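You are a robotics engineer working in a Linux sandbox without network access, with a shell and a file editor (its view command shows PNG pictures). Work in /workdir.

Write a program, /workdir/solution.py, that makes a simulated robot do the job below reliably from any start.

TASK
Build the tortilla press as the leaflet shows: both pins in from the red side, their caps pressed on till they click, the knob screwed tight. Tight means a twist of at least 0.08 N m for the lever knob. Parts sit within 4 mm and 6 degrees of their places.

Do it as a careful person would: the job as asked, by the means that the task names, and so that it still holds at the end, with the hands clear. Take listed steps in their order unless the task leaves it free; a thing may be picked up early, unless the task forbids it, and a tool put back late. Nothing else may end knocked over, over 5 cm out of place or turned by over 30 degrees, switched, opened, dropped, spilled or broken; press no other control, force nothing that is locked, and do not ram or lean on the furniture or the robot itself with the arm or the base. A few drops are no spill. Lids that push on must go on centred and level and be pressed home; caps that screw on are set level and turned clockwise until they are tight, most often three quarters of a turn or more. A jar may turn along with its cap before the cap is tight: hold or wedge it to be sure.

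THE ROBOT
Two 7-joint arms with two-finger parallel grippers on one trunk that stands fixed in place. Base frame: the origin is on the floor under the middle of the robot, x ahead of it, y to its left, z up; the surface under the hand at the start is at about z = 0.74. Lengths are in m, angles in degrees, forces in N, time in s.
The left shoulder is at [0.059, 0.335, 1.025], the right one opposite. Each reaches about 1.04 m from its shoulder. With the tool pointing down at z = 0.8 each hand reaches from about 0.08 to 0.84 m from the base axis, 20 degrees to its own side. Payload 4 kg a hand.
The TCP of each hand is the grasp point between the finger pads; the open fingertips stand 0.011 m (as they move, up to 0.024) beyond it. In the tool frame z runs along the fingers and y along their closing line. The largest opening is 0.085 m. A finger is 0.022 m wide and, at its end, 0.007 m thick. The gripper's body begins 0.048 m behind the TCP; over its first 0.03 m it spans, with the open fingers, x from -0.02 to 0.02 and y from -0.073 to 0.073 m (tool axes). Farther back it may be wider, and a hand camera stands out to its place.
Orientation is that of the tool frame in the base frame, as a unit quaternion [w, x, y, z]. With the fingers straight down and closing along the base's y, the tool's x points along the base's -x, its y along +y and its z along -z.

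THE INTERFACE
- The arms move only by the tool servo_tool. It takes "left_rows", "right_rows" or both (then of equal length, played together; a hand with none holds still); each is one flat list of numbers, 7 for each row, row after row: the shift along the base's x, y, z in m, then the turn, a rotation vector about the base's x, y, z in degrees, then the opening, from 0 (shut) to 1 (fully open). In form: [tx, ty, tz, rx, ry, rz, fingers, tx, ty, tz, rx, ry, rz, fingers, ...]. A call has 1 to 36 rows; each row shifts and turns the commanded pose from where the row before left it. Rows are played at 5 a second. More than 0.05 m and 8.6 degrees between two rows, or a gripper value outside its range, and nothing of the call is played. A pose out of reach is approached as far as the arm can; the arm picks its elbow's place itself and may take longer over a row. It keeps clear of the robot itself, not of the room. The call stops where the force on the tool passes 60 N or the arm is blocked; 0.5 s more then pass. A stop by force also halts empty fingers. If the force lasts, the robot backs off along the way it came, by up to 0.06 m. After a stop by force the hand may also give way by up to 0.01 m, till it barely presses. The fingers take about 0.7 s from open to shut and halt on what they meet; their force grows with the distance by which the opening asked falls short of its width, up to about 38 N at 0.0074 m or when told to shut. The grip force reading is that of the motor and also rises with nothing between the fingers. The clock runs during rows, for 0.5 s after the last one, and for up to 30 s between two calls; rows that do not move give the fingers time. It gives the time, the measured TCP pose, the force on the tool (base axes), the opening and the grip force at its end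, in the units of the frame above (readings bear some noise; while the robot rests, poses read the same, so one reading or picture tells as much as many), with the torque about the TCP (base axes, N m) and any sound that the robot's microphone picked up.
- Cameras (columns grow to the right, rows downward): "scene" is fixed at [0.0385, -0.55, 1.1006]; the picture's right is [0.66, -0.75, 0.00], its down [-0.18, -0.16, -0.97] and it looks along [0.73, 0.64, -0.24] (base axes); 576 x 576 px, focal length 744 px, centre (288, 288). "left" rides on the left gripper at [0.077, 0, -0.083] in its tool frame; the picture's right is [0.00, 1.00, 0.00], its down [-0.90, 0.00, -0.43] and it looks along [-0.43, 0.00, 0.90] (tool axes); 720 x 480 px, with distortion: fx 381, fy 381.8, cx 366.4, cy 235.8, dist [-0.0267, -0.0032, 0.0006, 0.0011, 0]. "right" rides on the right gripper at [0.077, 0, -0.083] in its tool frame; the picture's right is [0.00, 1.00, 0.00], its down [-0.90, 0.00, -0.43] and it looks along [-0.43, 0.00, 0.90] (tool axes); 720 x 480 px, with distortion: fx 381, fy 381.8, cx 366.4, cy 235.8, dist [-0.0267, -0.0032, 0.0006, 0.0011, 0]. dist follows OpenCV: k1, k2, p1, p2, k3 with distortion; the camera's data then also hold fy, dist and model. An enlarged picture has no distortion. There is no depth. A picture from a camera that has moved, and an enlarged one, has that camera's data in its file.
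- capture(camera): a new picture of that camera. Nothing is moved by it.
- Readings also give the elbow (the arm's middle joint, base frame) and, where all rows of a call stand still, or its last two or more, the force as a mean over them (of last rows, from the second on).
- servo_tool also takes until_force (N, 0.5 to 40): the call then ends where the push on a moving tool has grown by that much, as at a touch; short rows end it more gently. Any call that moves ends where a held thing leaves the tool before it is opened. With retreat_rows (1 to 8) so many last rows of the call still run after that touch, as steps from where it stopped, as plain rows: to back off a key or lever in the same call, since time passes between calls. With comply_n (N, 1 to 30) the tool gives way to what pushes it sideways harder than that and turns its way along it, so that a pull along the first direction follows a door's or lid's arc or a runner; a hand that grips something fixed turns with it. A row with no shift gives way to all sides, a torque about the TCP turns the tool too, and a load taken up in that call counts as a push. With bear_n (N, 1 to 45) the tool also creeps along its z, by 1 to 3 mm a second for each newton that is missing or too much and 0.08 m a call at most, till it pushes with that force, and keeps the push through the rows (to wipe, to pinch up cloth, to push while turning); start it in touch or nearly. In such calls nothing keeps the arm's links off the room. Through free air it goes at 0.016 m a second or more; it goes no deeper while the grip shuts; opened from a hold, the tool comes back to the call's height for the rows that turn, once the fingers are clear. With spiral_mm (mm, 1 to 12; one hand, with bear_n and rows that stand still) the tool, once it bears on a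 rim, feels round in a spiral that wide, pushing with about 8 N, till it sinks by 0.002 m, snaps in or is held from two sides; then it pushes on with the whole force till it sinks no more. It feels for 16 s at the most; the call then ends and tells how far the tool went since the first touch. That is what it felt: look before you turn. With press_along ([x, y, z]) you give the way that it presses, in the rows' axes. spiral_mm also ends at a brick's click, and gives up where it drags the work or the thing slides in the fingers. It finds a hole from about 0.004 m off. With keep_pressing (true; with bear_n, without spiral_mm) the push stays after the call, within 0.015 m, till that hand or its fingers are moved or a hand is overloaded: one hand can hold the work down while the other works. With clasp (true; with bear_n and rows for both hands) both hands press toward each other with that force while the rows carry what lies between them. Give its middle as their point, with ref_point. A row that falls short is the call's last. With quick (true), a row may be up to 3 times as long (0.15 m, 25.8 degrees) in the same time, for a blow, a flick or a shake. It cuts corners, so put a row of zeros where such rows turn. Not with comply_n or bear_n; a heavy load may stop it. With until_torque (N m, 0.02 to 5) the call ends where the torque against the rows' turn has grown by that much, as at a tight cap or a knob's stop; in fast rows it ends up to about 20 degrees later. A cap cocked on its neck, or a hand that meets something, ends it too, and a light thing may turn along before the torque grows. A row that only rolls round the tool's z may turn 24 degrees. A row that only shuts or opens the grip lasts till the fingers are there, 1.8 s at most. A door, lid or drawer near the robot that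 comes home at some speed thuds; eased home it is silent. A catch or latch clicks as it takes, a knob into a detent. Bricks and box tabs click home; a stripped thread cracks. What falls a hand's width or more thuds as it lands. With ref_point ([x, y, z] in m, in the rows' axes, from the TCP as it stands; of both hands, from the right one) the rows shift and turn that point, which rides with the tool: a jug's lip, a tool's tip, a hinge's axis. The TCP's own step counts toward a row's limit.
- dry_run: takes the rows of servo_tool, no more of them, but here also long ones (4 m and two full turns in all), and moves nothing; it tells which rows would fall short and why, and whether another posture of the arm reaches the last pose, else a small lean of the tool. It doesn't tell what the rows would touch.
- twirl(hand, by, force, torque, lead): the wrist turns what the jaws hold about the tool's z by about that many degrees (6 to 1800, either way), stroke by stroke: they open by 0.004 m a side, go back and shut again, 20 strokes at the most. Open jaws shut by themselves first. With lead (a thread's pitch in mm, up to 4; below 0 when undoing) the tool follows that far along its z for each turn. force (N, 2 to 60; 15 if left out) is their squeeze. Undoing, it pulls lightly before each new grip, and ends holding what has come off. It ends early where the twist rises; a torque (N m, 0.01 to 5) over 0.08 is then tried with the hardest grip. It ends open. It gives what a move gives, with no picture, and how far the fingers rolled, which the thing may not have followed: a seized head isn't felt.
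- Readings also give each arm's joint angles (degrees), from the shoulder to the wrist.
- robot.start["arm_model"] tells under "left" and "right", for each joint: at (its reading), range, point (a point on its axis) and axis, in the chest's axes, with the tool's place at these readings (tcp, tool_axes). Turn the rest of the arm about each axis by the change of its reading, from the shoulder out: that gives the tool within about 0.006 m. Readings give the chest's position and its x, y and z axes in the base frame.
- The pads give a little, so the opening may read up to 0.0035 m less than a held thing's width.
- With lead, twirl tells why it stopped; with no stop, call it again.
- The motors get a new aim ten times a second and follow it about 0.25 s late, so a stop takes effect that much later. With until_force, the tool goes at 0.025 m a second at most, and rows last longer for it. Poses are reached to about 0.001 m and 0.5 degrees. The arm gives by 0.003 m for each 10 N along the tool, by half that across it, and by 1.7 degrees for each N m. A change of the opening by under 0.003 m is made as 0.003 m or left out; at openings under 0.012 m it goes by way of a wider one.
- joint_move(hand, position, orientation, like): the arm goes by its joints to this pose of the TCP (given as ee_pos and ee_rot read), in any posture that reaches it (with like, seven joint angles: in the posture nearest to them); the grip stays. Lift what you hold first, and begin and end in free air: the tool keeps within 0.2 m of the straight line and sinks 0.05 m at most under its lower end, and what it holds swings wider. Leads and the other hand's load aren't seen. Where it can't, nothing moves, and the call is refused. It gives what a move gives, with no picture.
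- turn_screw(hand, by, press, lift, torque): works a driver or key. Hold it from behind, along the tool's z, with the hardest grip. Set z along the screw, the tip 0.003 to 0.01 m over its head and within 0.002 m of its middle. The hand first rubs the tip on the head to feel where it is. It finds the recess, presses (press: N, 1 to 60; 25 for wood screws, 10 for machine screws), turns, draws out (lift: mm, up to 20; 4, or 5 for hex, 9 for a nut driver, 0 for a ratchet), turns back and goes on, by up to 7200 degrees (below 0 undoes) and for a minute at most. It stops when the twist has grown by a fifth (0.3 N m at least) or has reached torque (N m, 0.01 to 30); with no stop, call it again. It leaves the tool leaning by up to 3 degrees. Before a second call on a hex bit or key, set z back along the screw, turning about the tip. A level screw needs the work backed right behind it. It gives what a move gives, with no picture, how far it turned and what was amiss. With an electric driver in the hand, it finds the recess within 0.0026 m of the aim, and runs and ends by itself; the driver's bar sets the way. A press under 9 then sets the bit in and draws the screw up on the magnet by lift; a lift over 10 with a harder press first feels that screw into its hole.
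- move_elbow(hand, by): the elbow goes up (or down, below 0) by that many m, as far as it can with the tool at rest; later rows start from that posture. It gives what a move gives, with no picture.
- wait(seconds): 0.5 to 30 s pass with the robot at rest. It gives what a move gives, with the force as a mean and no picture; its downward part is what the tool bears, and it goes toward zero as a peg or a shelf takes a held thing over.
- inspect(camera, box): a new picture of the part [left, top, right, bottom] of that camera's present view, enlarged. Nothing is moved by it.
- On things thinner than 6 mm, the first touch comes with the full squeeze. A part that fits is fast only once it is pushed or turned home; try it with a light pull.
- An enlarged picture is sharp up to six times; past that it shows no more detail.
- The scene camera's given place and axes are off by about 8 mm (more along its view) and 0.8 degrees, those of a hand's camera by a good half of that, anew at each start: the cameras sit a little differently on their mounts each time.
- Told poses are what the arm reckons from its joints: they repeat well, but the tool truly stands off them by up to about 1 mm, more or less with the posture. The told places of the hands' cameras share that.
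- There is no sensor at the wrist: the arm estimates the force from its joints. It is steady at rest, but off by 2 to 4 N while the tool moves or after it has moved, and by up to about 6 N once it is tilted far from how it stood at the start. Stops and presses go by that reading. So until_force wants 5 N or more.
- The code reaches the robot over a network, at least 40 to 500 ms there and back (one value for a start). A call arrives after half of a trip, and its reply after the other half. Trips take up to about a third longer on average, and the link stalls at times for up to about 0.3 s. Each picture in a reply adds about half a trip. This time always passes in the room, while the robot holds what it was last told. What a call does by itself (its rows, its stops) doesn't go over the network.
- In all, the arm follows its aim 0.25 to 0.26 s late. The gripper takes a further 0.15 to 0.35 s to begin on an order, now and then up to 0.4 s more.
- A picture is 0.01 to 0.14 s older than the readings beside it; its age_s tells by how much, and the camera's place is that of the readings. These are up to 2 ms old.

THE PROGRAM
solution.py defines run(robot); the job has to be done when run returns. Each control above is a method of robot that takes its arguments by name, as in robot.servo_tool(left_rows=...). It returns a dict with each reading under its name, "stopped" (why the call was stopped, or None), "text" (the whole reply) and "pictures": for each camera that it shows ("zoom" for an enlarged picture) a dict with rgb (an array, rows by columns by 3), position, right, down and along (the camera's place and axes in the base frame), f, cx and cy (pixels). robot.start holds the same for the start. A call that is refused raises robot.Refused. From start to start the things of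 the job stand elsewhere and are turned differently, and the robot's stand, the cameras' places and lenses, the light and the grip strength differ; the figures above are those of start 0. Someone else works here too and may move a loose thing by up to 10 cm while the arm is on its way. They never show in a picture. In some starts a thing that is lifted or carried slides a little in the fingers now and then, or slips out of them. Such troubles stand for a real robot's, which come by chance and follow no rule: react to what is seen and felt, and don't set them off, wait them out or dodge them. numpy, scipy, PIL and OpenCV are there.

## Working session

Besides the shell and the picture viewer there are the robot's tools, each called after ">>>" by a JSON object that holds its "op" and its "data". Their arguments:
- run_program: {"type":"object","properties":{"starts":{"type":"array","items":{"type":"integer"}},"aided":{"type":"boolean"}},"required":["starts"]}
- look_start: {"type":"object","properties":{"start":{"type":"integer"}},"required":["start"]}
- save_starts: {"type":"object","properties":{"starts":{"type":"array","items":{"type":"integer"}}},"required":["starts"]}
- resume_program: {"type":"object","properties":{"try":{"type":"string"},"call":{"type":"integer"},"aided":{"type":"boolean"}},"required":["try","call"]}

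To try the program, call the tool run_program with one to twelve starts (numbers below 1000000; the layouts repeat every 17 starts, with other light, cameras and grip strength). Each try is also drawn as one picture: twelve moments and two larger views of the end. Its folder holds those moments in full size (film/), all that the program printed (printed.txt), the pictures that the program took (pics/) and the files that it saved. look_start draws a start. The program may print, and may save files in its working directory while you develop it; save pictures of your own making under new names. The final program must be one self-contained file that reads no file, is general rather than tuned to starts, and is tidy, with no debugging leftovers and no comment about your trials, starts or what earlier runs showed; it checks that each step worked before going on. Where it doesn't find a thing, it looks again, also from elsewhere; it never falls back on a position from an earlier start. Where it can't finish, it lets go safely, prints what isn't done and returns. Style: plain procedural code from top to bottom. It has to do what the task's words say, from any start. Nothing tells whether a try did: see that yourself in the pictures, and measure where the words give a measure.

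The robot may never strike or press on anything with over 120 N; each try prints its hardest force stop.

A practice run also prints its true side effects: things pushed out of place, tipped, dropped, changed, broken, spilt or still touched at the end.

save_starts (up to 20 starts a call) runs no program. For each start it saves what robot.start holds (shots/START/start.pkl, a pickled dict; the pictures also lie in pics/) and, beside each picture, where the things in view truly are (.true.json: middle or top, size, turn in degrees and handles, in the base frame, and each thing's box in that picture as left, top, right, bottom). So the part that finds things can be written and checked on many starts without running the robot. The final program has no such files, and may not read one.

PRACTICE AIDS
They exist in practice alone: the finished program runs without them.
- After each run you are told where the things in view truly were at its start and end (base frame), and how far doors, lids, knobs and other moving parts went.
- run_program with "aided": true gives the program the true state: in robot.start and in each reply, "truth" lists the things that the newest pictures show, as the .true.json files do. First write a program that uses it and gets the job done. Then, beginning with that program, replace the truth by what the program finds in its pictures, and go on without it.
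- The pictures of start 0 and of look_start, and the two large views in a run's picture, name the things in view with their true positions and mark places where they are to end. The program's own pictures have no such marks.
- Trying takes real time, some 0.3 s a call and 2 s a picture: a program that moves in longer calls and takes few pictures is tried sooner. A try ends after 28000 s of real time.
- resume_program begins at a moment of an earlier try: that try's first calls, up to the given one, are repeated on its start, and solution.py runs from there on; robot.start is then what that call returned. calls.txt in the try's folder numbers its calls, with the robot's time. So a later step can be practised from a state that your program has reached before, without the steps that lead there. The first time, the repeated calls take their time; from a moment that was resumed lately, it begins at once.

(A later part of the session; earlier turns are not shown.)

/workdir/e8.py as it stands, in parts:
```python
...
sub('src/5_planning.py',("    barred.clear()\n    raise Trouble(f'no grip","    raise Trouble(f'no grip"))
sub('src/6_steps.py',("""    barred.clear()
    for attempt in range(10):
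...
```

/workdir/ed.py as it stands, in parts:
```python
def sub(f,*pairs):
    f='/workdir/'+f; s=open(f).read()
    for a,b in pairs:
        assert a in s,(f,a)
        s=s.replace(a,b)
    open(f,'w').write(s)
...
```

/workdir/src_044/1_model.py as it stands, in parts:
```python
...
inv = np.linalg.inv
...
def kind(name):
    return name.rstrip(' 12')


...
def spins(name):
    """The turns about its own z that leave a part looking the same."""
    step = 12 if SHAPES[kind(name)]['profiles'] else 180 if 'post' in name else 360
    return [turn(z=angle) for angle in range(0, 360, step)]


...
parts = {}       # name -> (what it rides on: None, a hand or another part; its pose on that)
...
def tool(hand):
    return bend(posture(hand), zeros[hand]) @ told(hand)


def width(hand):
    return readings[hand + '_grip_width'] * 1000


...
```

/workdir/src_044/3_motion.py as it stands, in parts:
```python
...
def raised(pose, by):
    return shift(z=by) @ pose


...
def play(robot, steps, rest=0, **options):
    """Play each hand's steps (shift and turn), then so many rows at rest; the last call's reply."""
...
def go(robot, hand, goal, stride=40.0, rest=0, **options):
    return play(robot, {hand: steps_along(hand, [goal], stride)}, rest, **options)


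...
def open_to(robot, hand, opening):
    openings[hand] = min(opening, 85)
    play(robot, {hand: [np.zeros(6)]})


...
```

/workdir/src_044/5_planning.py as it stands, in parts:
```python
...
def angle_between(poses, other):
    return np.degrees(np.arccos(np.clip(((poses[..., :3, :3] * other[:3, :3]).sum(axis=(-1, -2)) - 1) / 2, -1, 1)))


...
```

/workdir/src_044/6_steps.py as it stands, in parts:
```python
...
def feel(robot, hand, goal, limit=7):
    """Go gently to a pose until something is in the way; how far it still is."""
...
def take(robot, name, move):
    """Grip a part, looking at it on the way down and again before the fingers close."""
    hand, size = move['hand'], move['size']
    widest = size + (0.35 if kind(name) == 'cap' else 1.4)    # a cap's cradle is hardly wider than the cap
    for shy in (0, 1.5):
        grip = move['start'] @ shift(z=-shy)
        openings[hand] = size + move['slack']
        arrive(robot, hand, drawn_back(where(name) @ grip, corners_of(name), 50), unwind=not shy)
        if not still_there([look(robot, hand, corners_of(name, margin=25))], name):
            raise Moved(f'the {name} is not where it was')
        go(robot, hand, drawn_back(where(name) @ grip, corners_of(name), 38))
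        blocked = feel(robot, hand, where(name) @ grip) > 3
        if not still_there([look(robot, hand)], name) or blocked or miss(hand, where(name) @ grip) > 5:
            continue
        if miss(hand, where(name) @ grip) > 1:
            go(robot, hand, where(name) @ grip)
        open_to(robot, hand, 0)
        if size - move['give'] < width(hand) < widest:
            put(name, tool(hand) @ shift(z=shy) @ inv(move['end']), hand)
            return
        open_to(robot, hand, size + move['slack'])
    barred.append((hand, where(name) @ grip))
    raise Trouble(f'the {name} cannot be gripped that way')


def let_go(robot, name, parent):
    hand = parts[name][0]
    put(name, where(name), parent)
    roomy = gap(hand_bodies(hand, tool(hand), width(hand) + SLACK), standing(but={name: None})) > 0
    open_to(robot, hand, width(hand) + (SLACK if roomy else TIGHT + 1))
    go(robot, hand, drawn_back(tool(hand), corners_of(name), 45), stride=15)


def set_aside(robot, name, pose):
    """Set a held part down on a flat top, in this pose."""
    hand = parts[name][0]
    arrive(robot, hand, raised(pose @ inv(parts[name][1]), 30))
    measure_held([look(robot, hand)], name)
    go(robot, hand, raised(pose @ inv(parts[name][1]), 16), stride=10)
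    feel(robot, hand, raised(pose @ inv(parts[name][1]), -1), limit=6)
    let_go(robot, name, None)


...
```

```bash
cd /workdir && for d in runs/044_*; do echo "--- $d"; grep -n "^!!\|INJECT\|Traceback\|== end\|confirm" $d/dev.txt | cut -c1-130 | head -30; done
```

```text
--- runs/044_start79
351:  INJECTED DROP
353:!! Starting afresh, as the cap 1 slipped out of the right hand.
401:    confirm cap 1 False at [657.1, -253.2, 754.2, 112.6, -16.7, -109.8] zaxis [-0.99 -0.12  0.  ]
422:    confirm cap 1 True at [822.2, -165.1, 757.2, 136.3, -117.5, 0.0] zaxis [-0. -0. -1.]
733:  INJECTED DROP
735:!! Starting afresh, as the cap 2 slipped out of the right hand.
780:    confirm cap 2 True at [682.8, -230.9, 761.8, 4.2, 89.9, -4.2] zaxis [ 1.   -0.09  0.  ]
1007:== end 656 cpu 142
--- runs/044_start80
294:  INJECTED DROP
296:!! Starting afresh, as the pin 1 slipped out of the right hand.
345:    confirm pin 1 False at [641.5, -1.2, 787.2, 5.2, 88.3, 5.7] zaxis [1.   0.   0.03]
372:    confirm pin 1 False at [623.5, 5.0, 792.0, -58.1, 91.6, 82.2] zaxis [ 0.02  1.   -0.09]
395:    confirm pin 1 True at [582.7, -4.4, 760.3, 11.1, 71.3, -22.8] zaxis [ 0.88 -0.36  0.31]
470:  INJECTED DROP
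472:!! Starting afresh, as the cap 1 slipped out of the right hand.
582:    confirm cap 1 False at [637.5, -253.5, 756.3, -8.1, 90.5, -29.7] zaxis [ 0.97 -0.24  0.01]
614:    confirm cap 1 False at [753.9, 44.3, 799.1, 79.6, 75.9, -82.5] zaxis [-0.23 -0.97 -0.11]
641:    confirm cap 1 False at [669.5, 40.9, 805.5, 108.7, 40.4, -32.1] zaxis [-0.07 -0.91 -0.4 ]
667:    confirm cap 1 False at [655.2, -220.4, 782.0, 113.7, -24.4, -114.6] zaxis [-1.    0.    0.01]
734:    confirm cap 1 False at [669.5, 123.3, 803.0, 69.8, 112.2, -59.8] zaxis [ 0.08 -0.86 -0.51]
786:    confirm cap 1 False at [751.2, 123.6, 804.3, 63.5, 121.0, -58.8] zaxis [ 0.11 -0.82 -0.56]
813:    confirm cap 1 False at [755.4, 25.9, 797.7, -84.1, 66.2, 95.8] zaxis [-0.43  0.9  -0.  ]
877:    confirm cap 1 False at [752.7, 122.8, 800.4, 79.0, 68.7, -92.4] zaxis [-0.34 -0.94  0.01]
897:    confirm cap 1 False at [1059.0, 74.1, 748.0, 1.6, 10.7, -154.1] zaxis [ 0.01 -0.14  0.99]
924:    confirm cap 1 False at [1011.9, 134.5, 762.5, 95.7, -62.2, -110.6] zaxis [-0.95  0.31  0.  ]
925:Traceback (most recent call last):
946:Traceback (most recent call last):
956:Traceback (most recent call last):
979:== end 515 cpu 343
--- runs/044_start81
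352:  INJECTED DROP
354:!! Starting afresh, as the cap 1 slipped out of the right hand.
401:    confirm cap 1 True at [910.4, -133.2, 747.7, 23.3, 89.5, -41.5] zaxis [ 0.75 -0.66  0.  ]
425:!! Starting afresh, as the cap 1 cannot be gripped that way.
461:    confirm cap 1 True at [899.3, -149.7, 748.4, 25.5, 87.4, -25.5] zaxis [ 0.84 -0.54 -0.  ]
488:!! Starting afresh, as the cap 1 does not rest as it was put down.
535:    confirm cap 1 True at [591.8, 99.4, 756.1, 53.5, 78.0, -53.5] zaxis [ 0.36 -0.93 -0.  ]
543:!! Starting afresh, as the cap 1 is not where it was.
592:    confirm cap 1 True at [600.9, 70.7, 756.1, 60.9, 74.3, -60.9] zaxis [ 0.2  -0.98 -0.  ]
742:!! Starting afresh, as the pin 2 slipped out of the right hand.
791:    confirm pin 2 True at [540.4, -172.6, 752.9, -1.6, 69.8, -7.6] zaxis [ 0.94 -0.05  0.35]
893:  INJECTED DROP
895:!! Starting afresh, as the cap 2 slipped out of the right hand.
943:    confirm cap 2 True at [695.3, -258.5, 760.9, -106.1, 35.3, 106.2] zaxis [-0.8  0.6  0. ]
963:!! Starting afresh, as the cap 2 slipped out of the right hand.
1004:    confirm cap 2 True at [782.3, -73.2, 757.5, -70.8, 68.4, 70.8] zaxis [-0.04  1.   -0.  ]
1225:== end 794 cpu 204
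--- runs/044_start82
356:  INJECTED DROP
358:!! Starting afresh, as the cap 1 slipped out of the right hand.
404:    confirm cap 1 True at [573.9, -240.0, 766.8, 0.3, 90.0, -0.3] zaxis [ 1.   -0.01 -0.  ]
559:!! Starting afresh, as the pin 2 slipped out of the right hand.
606:    confirm pin 2 True at [582.3, -67.7, 756.7, 5.4, 94.9, -5.0] zaxis [ 0.99 -0.11 -0.09]
713:  INJECTED DROP
715:!! Starting afresh, as the cap 2 slipped out of the right hand.
761:    confirm cap 2 True at [698.6, -226.8, 769.5, 68.9, -166.2, -0.0] zaxis [-0. -0. -1.]
810:!! Starting afresh, as the cap 2 slipped out of the right hand.
859:    confirm cap 2 True at [615.6, 55.6, 764.7, -130.7, 121.3, -2.7] zaxis [ 0.04  0.   -1.  ]
899:!! Starting afresh, as the cap 2 is not where it was.
946:    confirm cap 2 True at [590.1, 24.5, 755.6, -109.3, 31.1, 109.3] zaxis [-0.85  0.53  0.  ]
1174:== end 769 cpu 201
--- runs/044_start83
354:  INJECTED DROP
356:!! Starting afresh, as the cap 1 slipped out of the right hand.
399:    confirm cap 1 True at [917.3, -130.0, 749.6, -115.3, 34.0, 99.1] zaxis [-0.81  0.57 -0.14]
446:!! Starting afresh, as the cap 1 is not where it was.
494:    confirm cap 1 True at [681.7, 318.9, 757.2, 67.0, 60.5, 0.2] zaxis [ 0.67 -0.74 -0.  ]
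646:  INJECTED DROP
648:!! Starting afresh, as the pin 2 slipped out of the right hand.
693:    confirm pin 2 True at [585.8, -144.3, 761.8, -8.7, 94.9, -10.3] zaxis [ 1.   -0.03 -0.09]
770:  INJECTED DROP
772:!! Starting afresh, as the cap 2 slipped out of the right hand.
816:    confirm cap 2 True at [698.3, -228.7, 769.2, -127.3, -127.3, 0.1] zaxis [-0. -0. -1.]
1105:== end 709 cpu 166
--- runs/044_start84
351:  INJECTED DROP
353:!! Starting afresh, as the cap 1 slipped out of the right hand.
390:    confirm cap 1 True at [757.6, -193.3, 781.3, -109.6, -142.8, 0.1] zaxis [-0. -0. -1.]
514:!! Starting afresh, as the lever is not where it was.
559:    confirm lever True at [606.8, 274.5, 747.6, 0.0, 0.2, -1.8] zaxis [ 0. -0.  1.]
623:  INJECTED DROP
625:!! Starting afresh, as the pin 2 slipped out of the right hand.
671:    confirm pin 2 True at [583.7, -75.1, 757.0, 15.1, 93.8, 4.4] zaxis [ 0.99 -0.11 -0.09]
960:== end 630 cpu 101
--- runs/044_start85
350:  INJECTED DROP
352:!! Starting afresh, as the cap 1 slipped out of the right hand.
396:    confirm cap 1 True at [840.1, 145.1, 756.9, 171.0, -56.0, -0.0] zaxis [-0. -0. -1.]
661:  INJECTED DROP
663:!! Starting afresh, as the cap 2 slipped out of the right hand.
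701:    confirm cap 2 True at [849.0, -174.8, 749.1, 60.3, 92.6, -102.7] zaxis [-0.21 -0.98 -0.01]
824:  INJECTED DROP
826:!! Starting afresh, as the knob slipped out of the left hand.
871:    confirm knob True at [614.5, 19.8, 760.4, -71.5, 52.6, 88.4] zaxis [-0.29  0.93  0.21]
1028:== end 674 cpu 148
--- runs/044_start86
226:!! Starting afresh, as the tall post 2 slipped out of the right hand.
271:    confirm tall post 2 True at [687.9, -62.6, 783.8, -75.0, 65.6, 75.5] zaxis [-0.14  0.99 -0.  ]
441:!! Starting afresh, as the cap 1 slipped out of the right hand.
481:    confirm cap 1 True at [746.8, -109.0, 773.7, -36.0, 83.3, -1.0] zaxis [ 0.92  0.39 -0.01]
696:  INJECTED DROP
698:!! Starting afresh, as the cap 2 slipped out of the right hand.
737:    confirm cap 2 True at [846.3, -81.9, 750.6, -67.4, 70.5, 67.4] zaxis [0.05 1.   0.  ]
845:!! Starting afresh, as the knob slipped out of the left hand.
888:    confirm knob True at [582.4, -54.7, 758.8, 4.5, 78.3, -25.4] zaxis [ 0.93 -0.31  0.21]
1070:== end 701 cpu 129
--- runs/044_start87
502:  INJECTED DROP
504:!! Starting afresh, as the pin 2 slipped out of the right hand.
553:    confirm pin 2 False at [539.7, -170.8, 752.5, 1.3, 72.7, 0.8] zaxis [ 0.95 -0.01  0.3 ]
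579:    confirm pin 2 True at [539.5, -171.9, 753.1, -10.4, 69.1, -21.2] zaxis [ 0.93 -0.06  0.35]
837:== end 528 cpu 87
--- runs/044_start88
233:!! Starting afresh, as the plate is not where it was.
281:    confirm plate True at [724.9, 272.6, 749.0, 0.1, 0.5, 0.4] zaxis [ 0.01 -0.    1.  ]
350:  INJECTED DROP
352:!! Starting afresh, as the pin 1 slipped out of the right hand.
398:    confirm pin 1 True at [573.4, -82.2, 756.8, -2.4, 95.0, 2.2] zaxis [ 0.99  0.05 -0.09]
713:  INJECTED DROP
715:!! Starting afresh, as the cap 2 slipped out of the right hand.
753:    confirm cap 2 True at [725.4, -207.6, 773.0, -0.8, 90.0, 0.8] zaxis [ 1.    0.02 -0.  ]
837:  INJECTED DROP
839:!! Starting afresh, as the knob slipped out of the left hand.
880:    confirm knob True at [602.2, -5.5, 750.5, -0.0, 0.1, -0.1] zaxis [0. 0. 1.]
1010:== end 653 cpu 112
--- runs/044_start89
294:  INJECTED DROP
296:!! Starting afresh, as the pin 1 slipped out of the right hand.
345:    confirm pin 1 True at [580.0, -119.0, 769.7, -0.2, 89.1, 0.2] zaxis [1.   0.01 0.01]
422:  INJECTED DROP
424:!! Starting afresh, as the cap 1 slipped out of the right hand.
472:    confirm cap 1 True at [626.5, -229.5, 770.0, -155.9, -90.0, 0.1] zaxis [-0. -0. -1.]
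510:!! Starting afresh, as the cap 1 is not where it was.
557:    confirm cap 1 True at [595.2, 27.5, 755.4, -124.2, -25.2, 126.8] zaxis [-0.98 -0.19  0.  ]
781:  INJECTED DROP
783:!! Starting afresh, as the pin 2 slipped out of the right hand.
835:    confirm pin 2 True at [580.5, -67.4, 757.6, 19.2, 93.5, -10.6] zaxis [ 0.94 -0.32 -0.09]
1123:== end 720 cpu 162
--- runs/044_start90
325:  INJECTED DROP
327:!! Starting afresh, as the pin 1 slipped out of the right hand.
375:    confirm pin 1 True at [584.3, -22.8, 758.5, 23.5, 97.9, -56.1] zaxis [ 0.63 -0.77 -0.09]
451:  INJECTED DROP
453:!! Starting afresh, as the cap 1 slipped out of the right hand.
498:    confirm cap 1 True at [679.4, -239.3, 761.6, -20.2, 88.2, -17.4] zaxis [ 1.    0.03 -0.  ]
893:== end 569 cpu 86
```

```bash
cd /workdir && sed -n 401,446p runs/044_start83/dev.txt | cut -c1-210; echo ......; sed -n 472,512p runs/044_start89/dev.txt | cut -c1-210
```

```text
    plan cap 1 right 18 pick [898.3, -136.5, 769.1] z [ 0.47  0.49 -0.74] to [692.7, 304.8, 758.0, -100.8, 41.8, 100.8] z [ 0.47  0.47 -0.74]
  [224] 435s r [789.1, -192.1, 1000.1] F[-0.7, 2.4, 0.7] w30.0
  [225] 439s r [871.7, -138.1, 1000.6] F[-1.7, 2.0, 1.8] w30.0 q[-7, 62, -43, 35, 12, 54, 50]
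  [226] 441s r [892.4, -132.6, 817.2] F[-0.8, 2.2, 1.9] w30.0
  [227] inspect right
    settle cap 1 0.72 at [917.7, -129.9, 749.6, -116.6, 35.0, 101.6]
  [228] 443s r [893.9, -133.2, 805.0] F[-0.8, 3.4, 0.2] w30.0
  [229] 446s r [897.8, -136.4, 768.2] F[-1.6, 3.5, 1.1] w30.0
    feel left 0.7
  [230] capture right
    settle cap 1 0.73 at [917.9, -129.6, 749.5, -116.3, 35.4, 101.3]
  [231] 447s r [898.7, -137.1, 768.7] F[-1.3, 1.4, 2.4] w18.4
  [232] 449s r [898.3, -136.1, 768.7] F[-0.3, 1.8, 0.8] w30.4
  [233] 452s r [891.7, -133.4, 819.0] F[-1.3, 1.7, 0.5] w30.4
  [234] inspect right
    settle cap 1 0.77 at [914.8, -135.9, 749.5, -117.9, 32.9, 102.5]
  [235] 453s r [890.9, -141.3, 806.9] F[-1.5, 1.7, 0.6] w30.4
  [236] 455s r [894.3, -143.8, 769.2] F[-0.7, 1.7, 1.5] w30.4
    feel left 0.8
  [237] capture right
    settle cap 1 0.8 at [915.4, -135.2, 747.5, -117.2, 33.7, 101.8]
  [238] 457s r [894.5, -142.8, 767.0] F[-1.3, 2.2, 1.2] w30.4
  [239] 458s r [894.9, -143.3, 768.6] F[-0.5, 1.2, 4.1] w18.0
  [240] 460s r [895.1, -142.9, 792.4] F[-0.7, 2.8, 0.8] w18.0
  [241] 468s r [673.0, 299.4, 979.2] F[-1.6, 2.8, 0.5] w18.0 q[42, 60, -16, 37, 19, 43, -8]
  [242] 471s r [672.4, 299.5, 809.6] F[0.0, 1.9, 0.6] w18.0 q[42, 69, -10, 48, 21, 22, -13]
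  [243] capture right
    settle cap 1 0.76 inhand [7.6, -2.4, 0.0, -0.0, -0.0, -24.0]
  [244] 473s r [676.1, 303.1, 807.5] F[-0.1, 1.9, -0.1] w18.0 right hand out of reach, approached as far as the arm can: row 3 (row 3: joint 4 at its end (1 is at the shoulder); short by 0.004 m and 5.0 degrees
  [245] 474s r [675.9, 301.8, 807.2] F[-1.5, 2.6, 0.9] w18.0 right hand out of reach, approached as far as the arm can: row 1 (row 1: joint 4 at its end (1 is at the shoulder); short by 0.005 m and 3.0 degrees)
    feel left 19.2
  [246] 475s r [675.8, 302.0, 807.2] F[-1.5, 2.6, 1.0] w30.4
  [247] 477s r [673.6, 300.5, 852.4] F[-1.3, 1.7, 0.1] w30.4
  [248] capture right
    settle cap 1 0.63 at [691.8, 306.6, 776.5, -99.9, 32.0, 92.6]
  [249] 481s r [622.4, 247.7, 999.6] F[0.5, 3.0, 0.8] w30.4
  [250] 486s r [419.7, -500.2, 1000.3] F[-1.1, 2.6, 0.4] w30.4 q[-42, 1, -2, 123, -32, 37, 63]
  [251] 487s r [419.7, -499.5, 999.6] F[-0.3, 1.0, 0.7] w30.4
    is_done cap 1 False
    plan cap 1 right 20 pick [675.6, 305.3, 794.0] z [ 0.16  0.63 -0.76] to PLACE z [ 0.34  0.38 -0.86]
  [252] 489s r [420.1, -499.3, 999.9] F[-0.5, 1.5, 1.1] w33.2
  [253] 495s r [636.5, 267.0, 1000.3] F[-1.3, 2.0, 1.2] w33.2 q[22, 70, -81, 38, 59, 61, 82]
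  [254] 497s r [653.9, 284.6, 833.8] F[-1.0, 2.1, 0.2] w33.2
  [255] inspect right
    settle cap 1 0.55 at [680.6, 300.1, 776.3, -99.6, 42.4, 100.5]
!! Starting afresh, as the cap 1 is not where it was.
......
    confirm cap 1 True at [626.5, -229.5, 770.0, -155.9, -90.0, 0.1] zaxis [-0. -0. -1.]
    is_done cap 1 False
    plan cap 1 right 20 pick [618.3, -215.4, 781.3] z [ 0.35 -0.61 -0.71] to [581.1, 89.6, 758.0, 0.0, 90.0, 0.0] z [ 0.71 -0.   -0.71]
  [280] 599s l [512.1, -91.4, 999.4] F[0.3, 1.8, 2.5] w84.8
  [281] 603s l [419.9, 500.1, 1000.2] F[-0.3, 0.8, -0.5] w84.8 q[-47, 1, -8, 123, -32, 36, 63]
  [282] 605s l [419.9, 499.6, 999.4] F[0.1, 0.3, -0.7] w84.8
  [283] 607s r [420.2, -499.8, 1000.0] F[2.3, -0.6, -4.3] w31.6
  [284] 612s r [618.9, -215.4, 999.9] F[1.1, -2.5, -3.0] w31.6 q[30, 38, -8, 78, 51, 77, 66]
  [285] 614s r [617.5, -214.6, 831.1] F[1.3, -0.9, -3.1] w31.6
  [286] inspect right
    settle cap 1 0.85 at [626.7, -229.7, 769.7, 180.0, -0.0, -0.0]
  [287] 616s r [618.9, -215.9, 819.6] F[1.1, 0.4, -3.5] w31.6
  [288] 619s r [618.6, -214.7, 780.6] F[1.9, -0.7, -2.2] w31.6
    feel left 0.8
  [289] capture right
    settle cap 1 0.63 at [626.7, -229.3, 769.5, 180.0, 0.0, -0.0]
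  [290] 621s r [618.6, -214.9, 781.1] F[1.8, -0.8, -2.1] w20.0
  [291] 622s r [618.5, -215.8, 805.1] F[2.3, -0.4, -4.0] w20.0
  [292] 625s r [618.2, -215.6, 1001.0] F[2.1, -1.8, -3.1] w20.0
  [293] 634s r [569.4, 89.4, 999.7] F[1.9, -2.6, -5.4] w20.0 q[72, 36, 28, 86, 32, 36, -74]
  [294] 638s r [570.0, 90.4, 805.3] F[1.7, -2.8, -4.1] w20.0 q[78, 58, 39, 94, 32, 12, -92]
  [295] capture right
    settle cap 1 0.82 inhand [14.1, 0.1, 2.5, -0.0, -5.0, -0.0]
  [296] 640s r [570.8, 90.8, 806.1] F[0.9, -0.8, -4.6] w20.0
  [297] 641s r [569.4, 90.6, 788.6] F[2.0, -1.5, -4.7] w20.0
    feel left 0.5
  [298] 642s r [569.5, 90.6, 788.9] F[2.0, -1.4, -4.6] w31.6
  [299] 644s r [569.9, 90.6, 834.5] F[0.2, -0.6, -7.5] w31.6
  [300] capture right
    settle cap 1 0.73 at [573.2, 88.2, 757.0, -0.9, 90.0, 0.4]
  [301] 650s r [420.3, -499.0, 999.9] F[1.5, 0.2, -6.1] w31.6 q[58, -20, 82, 125, 13, 31, 19]
    is_done cap 1 False
    plan cap 1 right 20 pick [583.5, 88.3, 778.5] z [ 0.34  0.01 -0.94] to PLACE z [ 0.34  0.38 -0.86]
  [302] 652s r [420.7, -498.0, 1000.0] F[1.9, -0.1, -5.7] w31.6
  [303] 656s r [583.0, 89.3, 1000.0] F[3.5, -0.7, -3.2] w31.6 q[54, 42, 19, 58, 0, 66, -40]
  [304] 658s r [584.1, 87.4, 828.4] F[0.7, -1.2, -3.1] w31.6
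  [305] inspect right
    settle cap 1 0.0 at [573.2, 88.2, 757.0, -0.7, 90.0, 0.7]
!! Starting afresh, as the cap 1 is not where it was.
  [306] 660s l [419.3, 499.7, 1029.4] F[0.4, 0.7, -1.2] w84.8
  [307] 661s r [584.9, 86.8, 859.1] F[3.3, -1.0, -4.2] w31.6
```

```bash
cd /workdir && sed -n 401,426p runs/044_start81/dev.txt | cut -c1-210; echo ......; sed -n 461,489p runs/044_start81/dev.txt | cut -c1-210; echo .....;  sed -n 535,544p runs/044_start81/dev.txt | cut -c1-210; echo ....; sed -n 859,900p runs/044_start82/dev.txt | cut -c1-210
```

```text
    confirm cap 1 True at [910.4, -133.2, 747.7, 23.3, 89.5, -41.5] zaxis [ 0.75 -0.66  0.  ]
    is_done cap 1 False
    plan cap 1 right 18 pick [906.4, -151.3, 768.8] z [ 0.44  0.5  -0.74] to [581.7, 90.1, 758.0, 0.0, 90.0, 0.0] z [ 0.    0.1  -0.99]
  [231] 406s r [798.5, -208.3, 998.5] F[-1.8, 0.8, -1.3] w30.4
  [232] 413s r [864.6, -159.5, 1000.4] F[-1.8, 0.8, -0.3] w30.4 q[19, 71, 89, 38, 64, -87, 65]
  [233] 416s r [906.8, -151.7, 818.0] F[-1.4, 0.2, 0.5] w30.4
  [234] inspect right
    settle cap 1 0.86 at [911.8, -130.2, 748.7, 29.5, 86.2, -29.7]
  [235] 417s r [909.2, -148.4, 807.6] F[-2.6, 1.5, 0.1] w30.4
  [236] 419s r [908.9, -148.9, 769.5] F[0.0, 1.5, 2.3] w30.4
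    feel left 0.2
  [237] capture right
    settle cap 1 0.93 at [910.9, -130.5, 749.3, 27.8, 86.6, -28.0]
  [238] 420s r [909.2, -149.3, 771.0] F[-1.0, 1.9, 0.0] w30.4
  [239] 421s r [909.1, -149.1, 770.7] F[-1.2, 2.0, 0.8] w18.4
  [240] 423s r [909.1, -149.1, 770.7] F[-1.2, 2.1, 0.8] w29.9
  [241] 425s r [908.2, -150.1, 821.7] F[-2.2, 2.2, 0.2] w29.9
  [242] inspect right
    settle cap 1 0.65 at [904.4, -141.2, 749.2, 26.1, 87.0, -26.2]
  [243] 426s r [902.6, -160.3, 809.9] F[-1.7, 1.4, -0.7] w29.9
  [244] 428s r [902.2, -160.2, 770.6] F[-0.9, 1.2, 1.2] w29.9
    feel left 1.0
  [245] capture right
    settle cap 1 0.89 at [901.5, -145.8, 749.3, 24.1, 87.4, -24.2]
!! Starting afresh, as the cap 1 cannot be gripped that way.
  [246] 429s l [419.5, 499.4, 1029.4] F[-2.6, 0.4, -0.2] w85.1
......
    confirm cap 1 True at [899.3, -149.7, 748.4, 25.5, 87.4, -25.5] zaxis [ 0.84 -0.54 -0.  ]
    is_done cap 1 False
    plan cap 1 right 26 pick [896.8, -161.2, 768.9] z [ 0.59  0.39 -0.71] to [584.4, 96.5, 758.0, 35.2, 84.9, -35.2] z [ 0.66  0.25 -0.71]
  [273] 489s r [786.7, -222.3, 1000.1] F[-1.1, 0.7, -1.0] w32.4
  [274] 493s r [897.0, -162.0, 1000.2] F[-0.8, 1.2, -0.5] w32.4 q[2, 56, -5, 43, -24, 44, 42]
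  [275] 495s r [896.1, -161.0, 818.2] F[-0.9, -0.2, -0.3] w32.4
  [276] inspect right
    settle cap 1 0.82 at [899.3, -149.5, 748.4, 26.4, 87.2, -26.3]
  [277] 496s r [896.8, -161.0, 806.8] F[-1.9, 0.9, 1.4] w32.4
  [278] 498s r [896.7, -161.0, 768.5] F[-0.5, 1.8, 2.1] w32.4
    feel left 0.3
  [279] capture right
    settle cap 1 0.8 at [899.2, -149.6, 748.3, 27.1, 87.0, -27.1]
  [280] 499s r [896.2, -160.9, 768.8] F[-2.3, 2.2, 1.6] w32.4
  [281] 500s r [896.1, -160.4, 769.2] F[-2.1, 2.4, 1.8] w17.9
  [282] 502s r [896.5, -160.9, 793.0] F[-1.9, 1.9, 0.1] w17.9
  [283] 510s r [579.1, 84.8, 921.3] F[-0.9, 2.1, 1.5] w17.7 q[69, 39, 35, 102, -24, 4, -5]
  [284] 512s r [579.1, 85.0, 807.4] F[-1.1, 2.6, 1.7] w17.7
  [285] capture right
    settle cap 1 0.49 inhand [1.9, 12.5, 5.6, -0.1, 3.1, -7.3]
  [286] 513s r [579.4, 84.9, 794.2] F[-1.9, 0.3, 1.6] w17.7
  [287] 514s r [579.8, 85.7, 778.5] F[-1.4, 1.0, 4.0] w17.7
    feel left 1.4
  [288] 515s r [579.0, 85.2, 776.3] F[-1.0, 1.9, 1.8] w29.9
  [289] 517s r [579.3, 84.8, 820.1] F[-1.2, 1.4, -0.5] w29.9
  [290] capture right
    settle cap 1 0.42 at [586.0, 97.7, 758.4, 35.7, 84.6, -35.5]
!! Starting afresh, as the cap 1 does not rest as it was put down.
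  [291] 519s l [418.7, 499.7, 1030.3] F[-0.9, 0.7, -0.1] w85.1
.....
    confirm cap 1 True at [591.8, 99.4, 756.1, 53.5, 78.0, -53.5] zaxis [ 0.36 -0.93 -0.  ]
    is_done cap 1 False
    plan cap 1 left 20 pick [591.7, 86.4, 778.6] z [ 0.19  0.08 -0.98] to PLACE z [-0.   -0.41 -0.91]
  [325] 605s l [420.3, 500.5, 999.3] F[-1.7, -0.7, -0.4] w31.5
  [326] 610s l [581.9, 82.6, 999.9] F[-0.5, -0.3, 0.5] w31.5 q[38, 33, 13, 71, 2, 68, 42]
  [327] 612s l [582.6, 83.4, 827.0] F[-1.2, 0.3, 1.2] w31.5
  [328] inspect left
    settle cap 1 0.16 at [599.7, 88.5, 756.1, 55.8, 76.9, -55.8]
!! Starting afresh, as the cap 1 is not where it was.
  [329] 613s l [582.8, 83.7, 857.4] F[-1.4, -1.7, -1.3] w31.5
....
    confirm cap 2 True at [615.6, 55.6, 764.7, -130.7, 121.3, -2.7] zaxis [ 0.04  0.   -1.  ]
    is_done cap 2 False
    plan cap 2 left 20 pick [597.1, 63.7, 770.4] z [ 0.81 -0.35 -0.47] to [584.7, 84.0, 758.0, -35.2, 84.9, 35.2] z [ 0.35  0.35 -0.87]
  [543] 1104s l [419.6, 498.8, 999.7] F[-0.5, -0.6, 1.3] w31.9
  [544] 1108s l [596.9, 61.8, 1000.3] F[-0.8, 0.2, 1.4] w31.9 q[29, 23, 0, 126, -10, -31, 8]
  [545] 1110s l [595.7, 64.1, 818.6] F[-1.1, -0.1, 2.1] w31.9
  [546] inspect left
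    settle cap 2 0.84 at [615.7, 55.0, 764.4, -179.9, 0.0, -3.7]
  [547] 1112s l [597.0, 63.7, 807.6] F[-1.0, -0.6, 2.1] w31.9
  [548] 1114s l [596.7, 63.9, 769.5] F[-1.1, -0.4, 2.5] w31.9
    feel left 0.4
  [549] capture left
    settle cap 2 0.82 at [615.8, 55.1, 764.6, -179.9, -0.0, -3.7]
  [550] 1116s l [596.9, 64.1, 769.1] F[-1.5, -1.1, 1.6] w19.6
  [551] 1117s l [596.3, 65.1, 792.8] F[-2.1, -1.2, -1.0] w19.6
  [552] 1119s r [502.3, -80.7, 1000.7] F[1.1, 1.9, -1.2] w85.1
  [553] 1124s r [420.1, -499.9, 999.6] F[-1.9, 1.2, -0.1] w85.1 q[-38, 1, 2, 124, -33, 36, 64]
  [554] 1126s r [420.1, -500.1, 1000.0] F[-2.5, 0.9, 0.8] w85.1
  [555] 1128s l [596.2, 66.3, 998.1] F[-0.3, -1.4, 1.3] w19.6
  [556] 1137s l [580.3, 79.2, 999.8] F[0.6, -1.1, 0.2] w19.3 q[26, 40, -30, 71, 49, 81, 74]
  [557] 1140s l [579.4, 80.4, 807.2] F[0.2, -0.5, 1.9] w19.3 q[28, 52, -23, 84, 58, 61, 56]
  [558] capture left
    settle cap 2 0.89 inhand [3.2, -0.2, 0.8, 0.1, -2.7, 0.0]
  [559] 1142s l [580.3, 81.0, 796.9] F[-0.5, -0.8, 1.1] w19.3
  [560] 1144s l [579.3, 80.0, 779.6] F[0.7, 0.2, 2.2] w19.3
    feel left 0.4
  [561] 1145s l [579.4, 80.1, 779.7] F[0.2, -0.8, 1.1] w31.6
  [562] 1146s l [579.1, 80.1, 825.0] F[1.2, -0.5, 0.6] w31.6
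  [563] capture left
    settle cap 2 0.83 at [581.9, 80.5, 756.2, -36.4, 84.5, 36.1]
  [564] 1148s l [578.8, 80.0, 999.4] F[0.2, -1.3, 0.5] w31.6
  [565] 1153s l [419.5, 500.4, 1000.3] F[0.6, -1.1, 0.9] w31.6 q[-45, 1, -5, 123, -33, 37, 64]
  [566] 1155s l [420.8, 499.7, 999.7] F[-0.1, -1.8, 2.1] w31.6
    is_done cap 2 False
    plan cap 2 right 20 pick [589.1, 88.0, 777.7] z [ 0.24  0.25 -0.94] to PLACE z [ 0.34 -0.   -0.94]
  [567] 1156s r [420.1, -500.1, 999.9] F[-0.7, -0.2, -0.3] w32.5
  [568] 1160s r [588.8, 88.1, 1000.2] F[0.0, 0.1, 0.1] w32.5 q[33, 39, -7, 63, 2, 59, 8]
  [569] 1162s r [588.9, 88.1, 827.3] F[-0.9, 1.1, -0.6] w32.5
  [570] inspect right
    settle cap 2 0.0 at [581.9, 80.5, 756.2, -36.3, 84.6, 36.3]
!! Starting afresh, as the cap 2 is not where it was.
  [571] 1164s l [420.5, 499.6, 1029.8] F[-0.5, 0.1, -0.4] w31.6
```

```bash
cd /workdir && cat > e9.py <<'EOF'
from ed import *
sub('src/6_steps.py',
 ("    widest = size + (0.35 if kind(name) == 'cap' else 1.4)    # a cap's cradle is hardly wider than the cap\n",
  "    widest = size + (0.35 if (kind(name), size) == ('cap', 20) else 1.4)    # a cradle is hardly wider than its cap\n"),
 ("""    go(robot, hand, raised(pose @ inv(parts[name][1]), 16), stride=10)
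    feel(robot, hand, raised(pose @ inv(parts[name][1]), -1), limit=6)
    let_go(robot, name, None)
""","""    goals = np.array([pose @ spin @ inv(parts[name][1]) for spin in spins(name)])
    goal = goals[angle_between(goals, tool(hand)).argmin()]
    go(robot, hand, raised(goal, 16), stride=10)
    feel(robot, hand, raised(goal, -1), limit=6)
    # The loosened fingers hem a round part in until it has stopped rolling.
    open_to(robot, hand, width(hand) + 4)
    play(robot, {hand: []}, rest=8)
    let_go(robot, name, None)
"""))
EOF
python e9.py && cat > mixdrops.py <<'EOF'
DROPS = {'short post 1': 0.15, 'short post 2': 0.15, 'tall post 1': 0.15, 'tall post 2': 0.15, 'plate': 0.15, 'lever': 0.2, 'cap 1': 0.7, 'cap 2': 0.7, 'pin 1': 0.3, 'pin 2': 0.3, 'knob': 0.5}
EOF
sh build.sh dev.py mixdrops.py && cp -r src src_045
```

```text
(no output)
```

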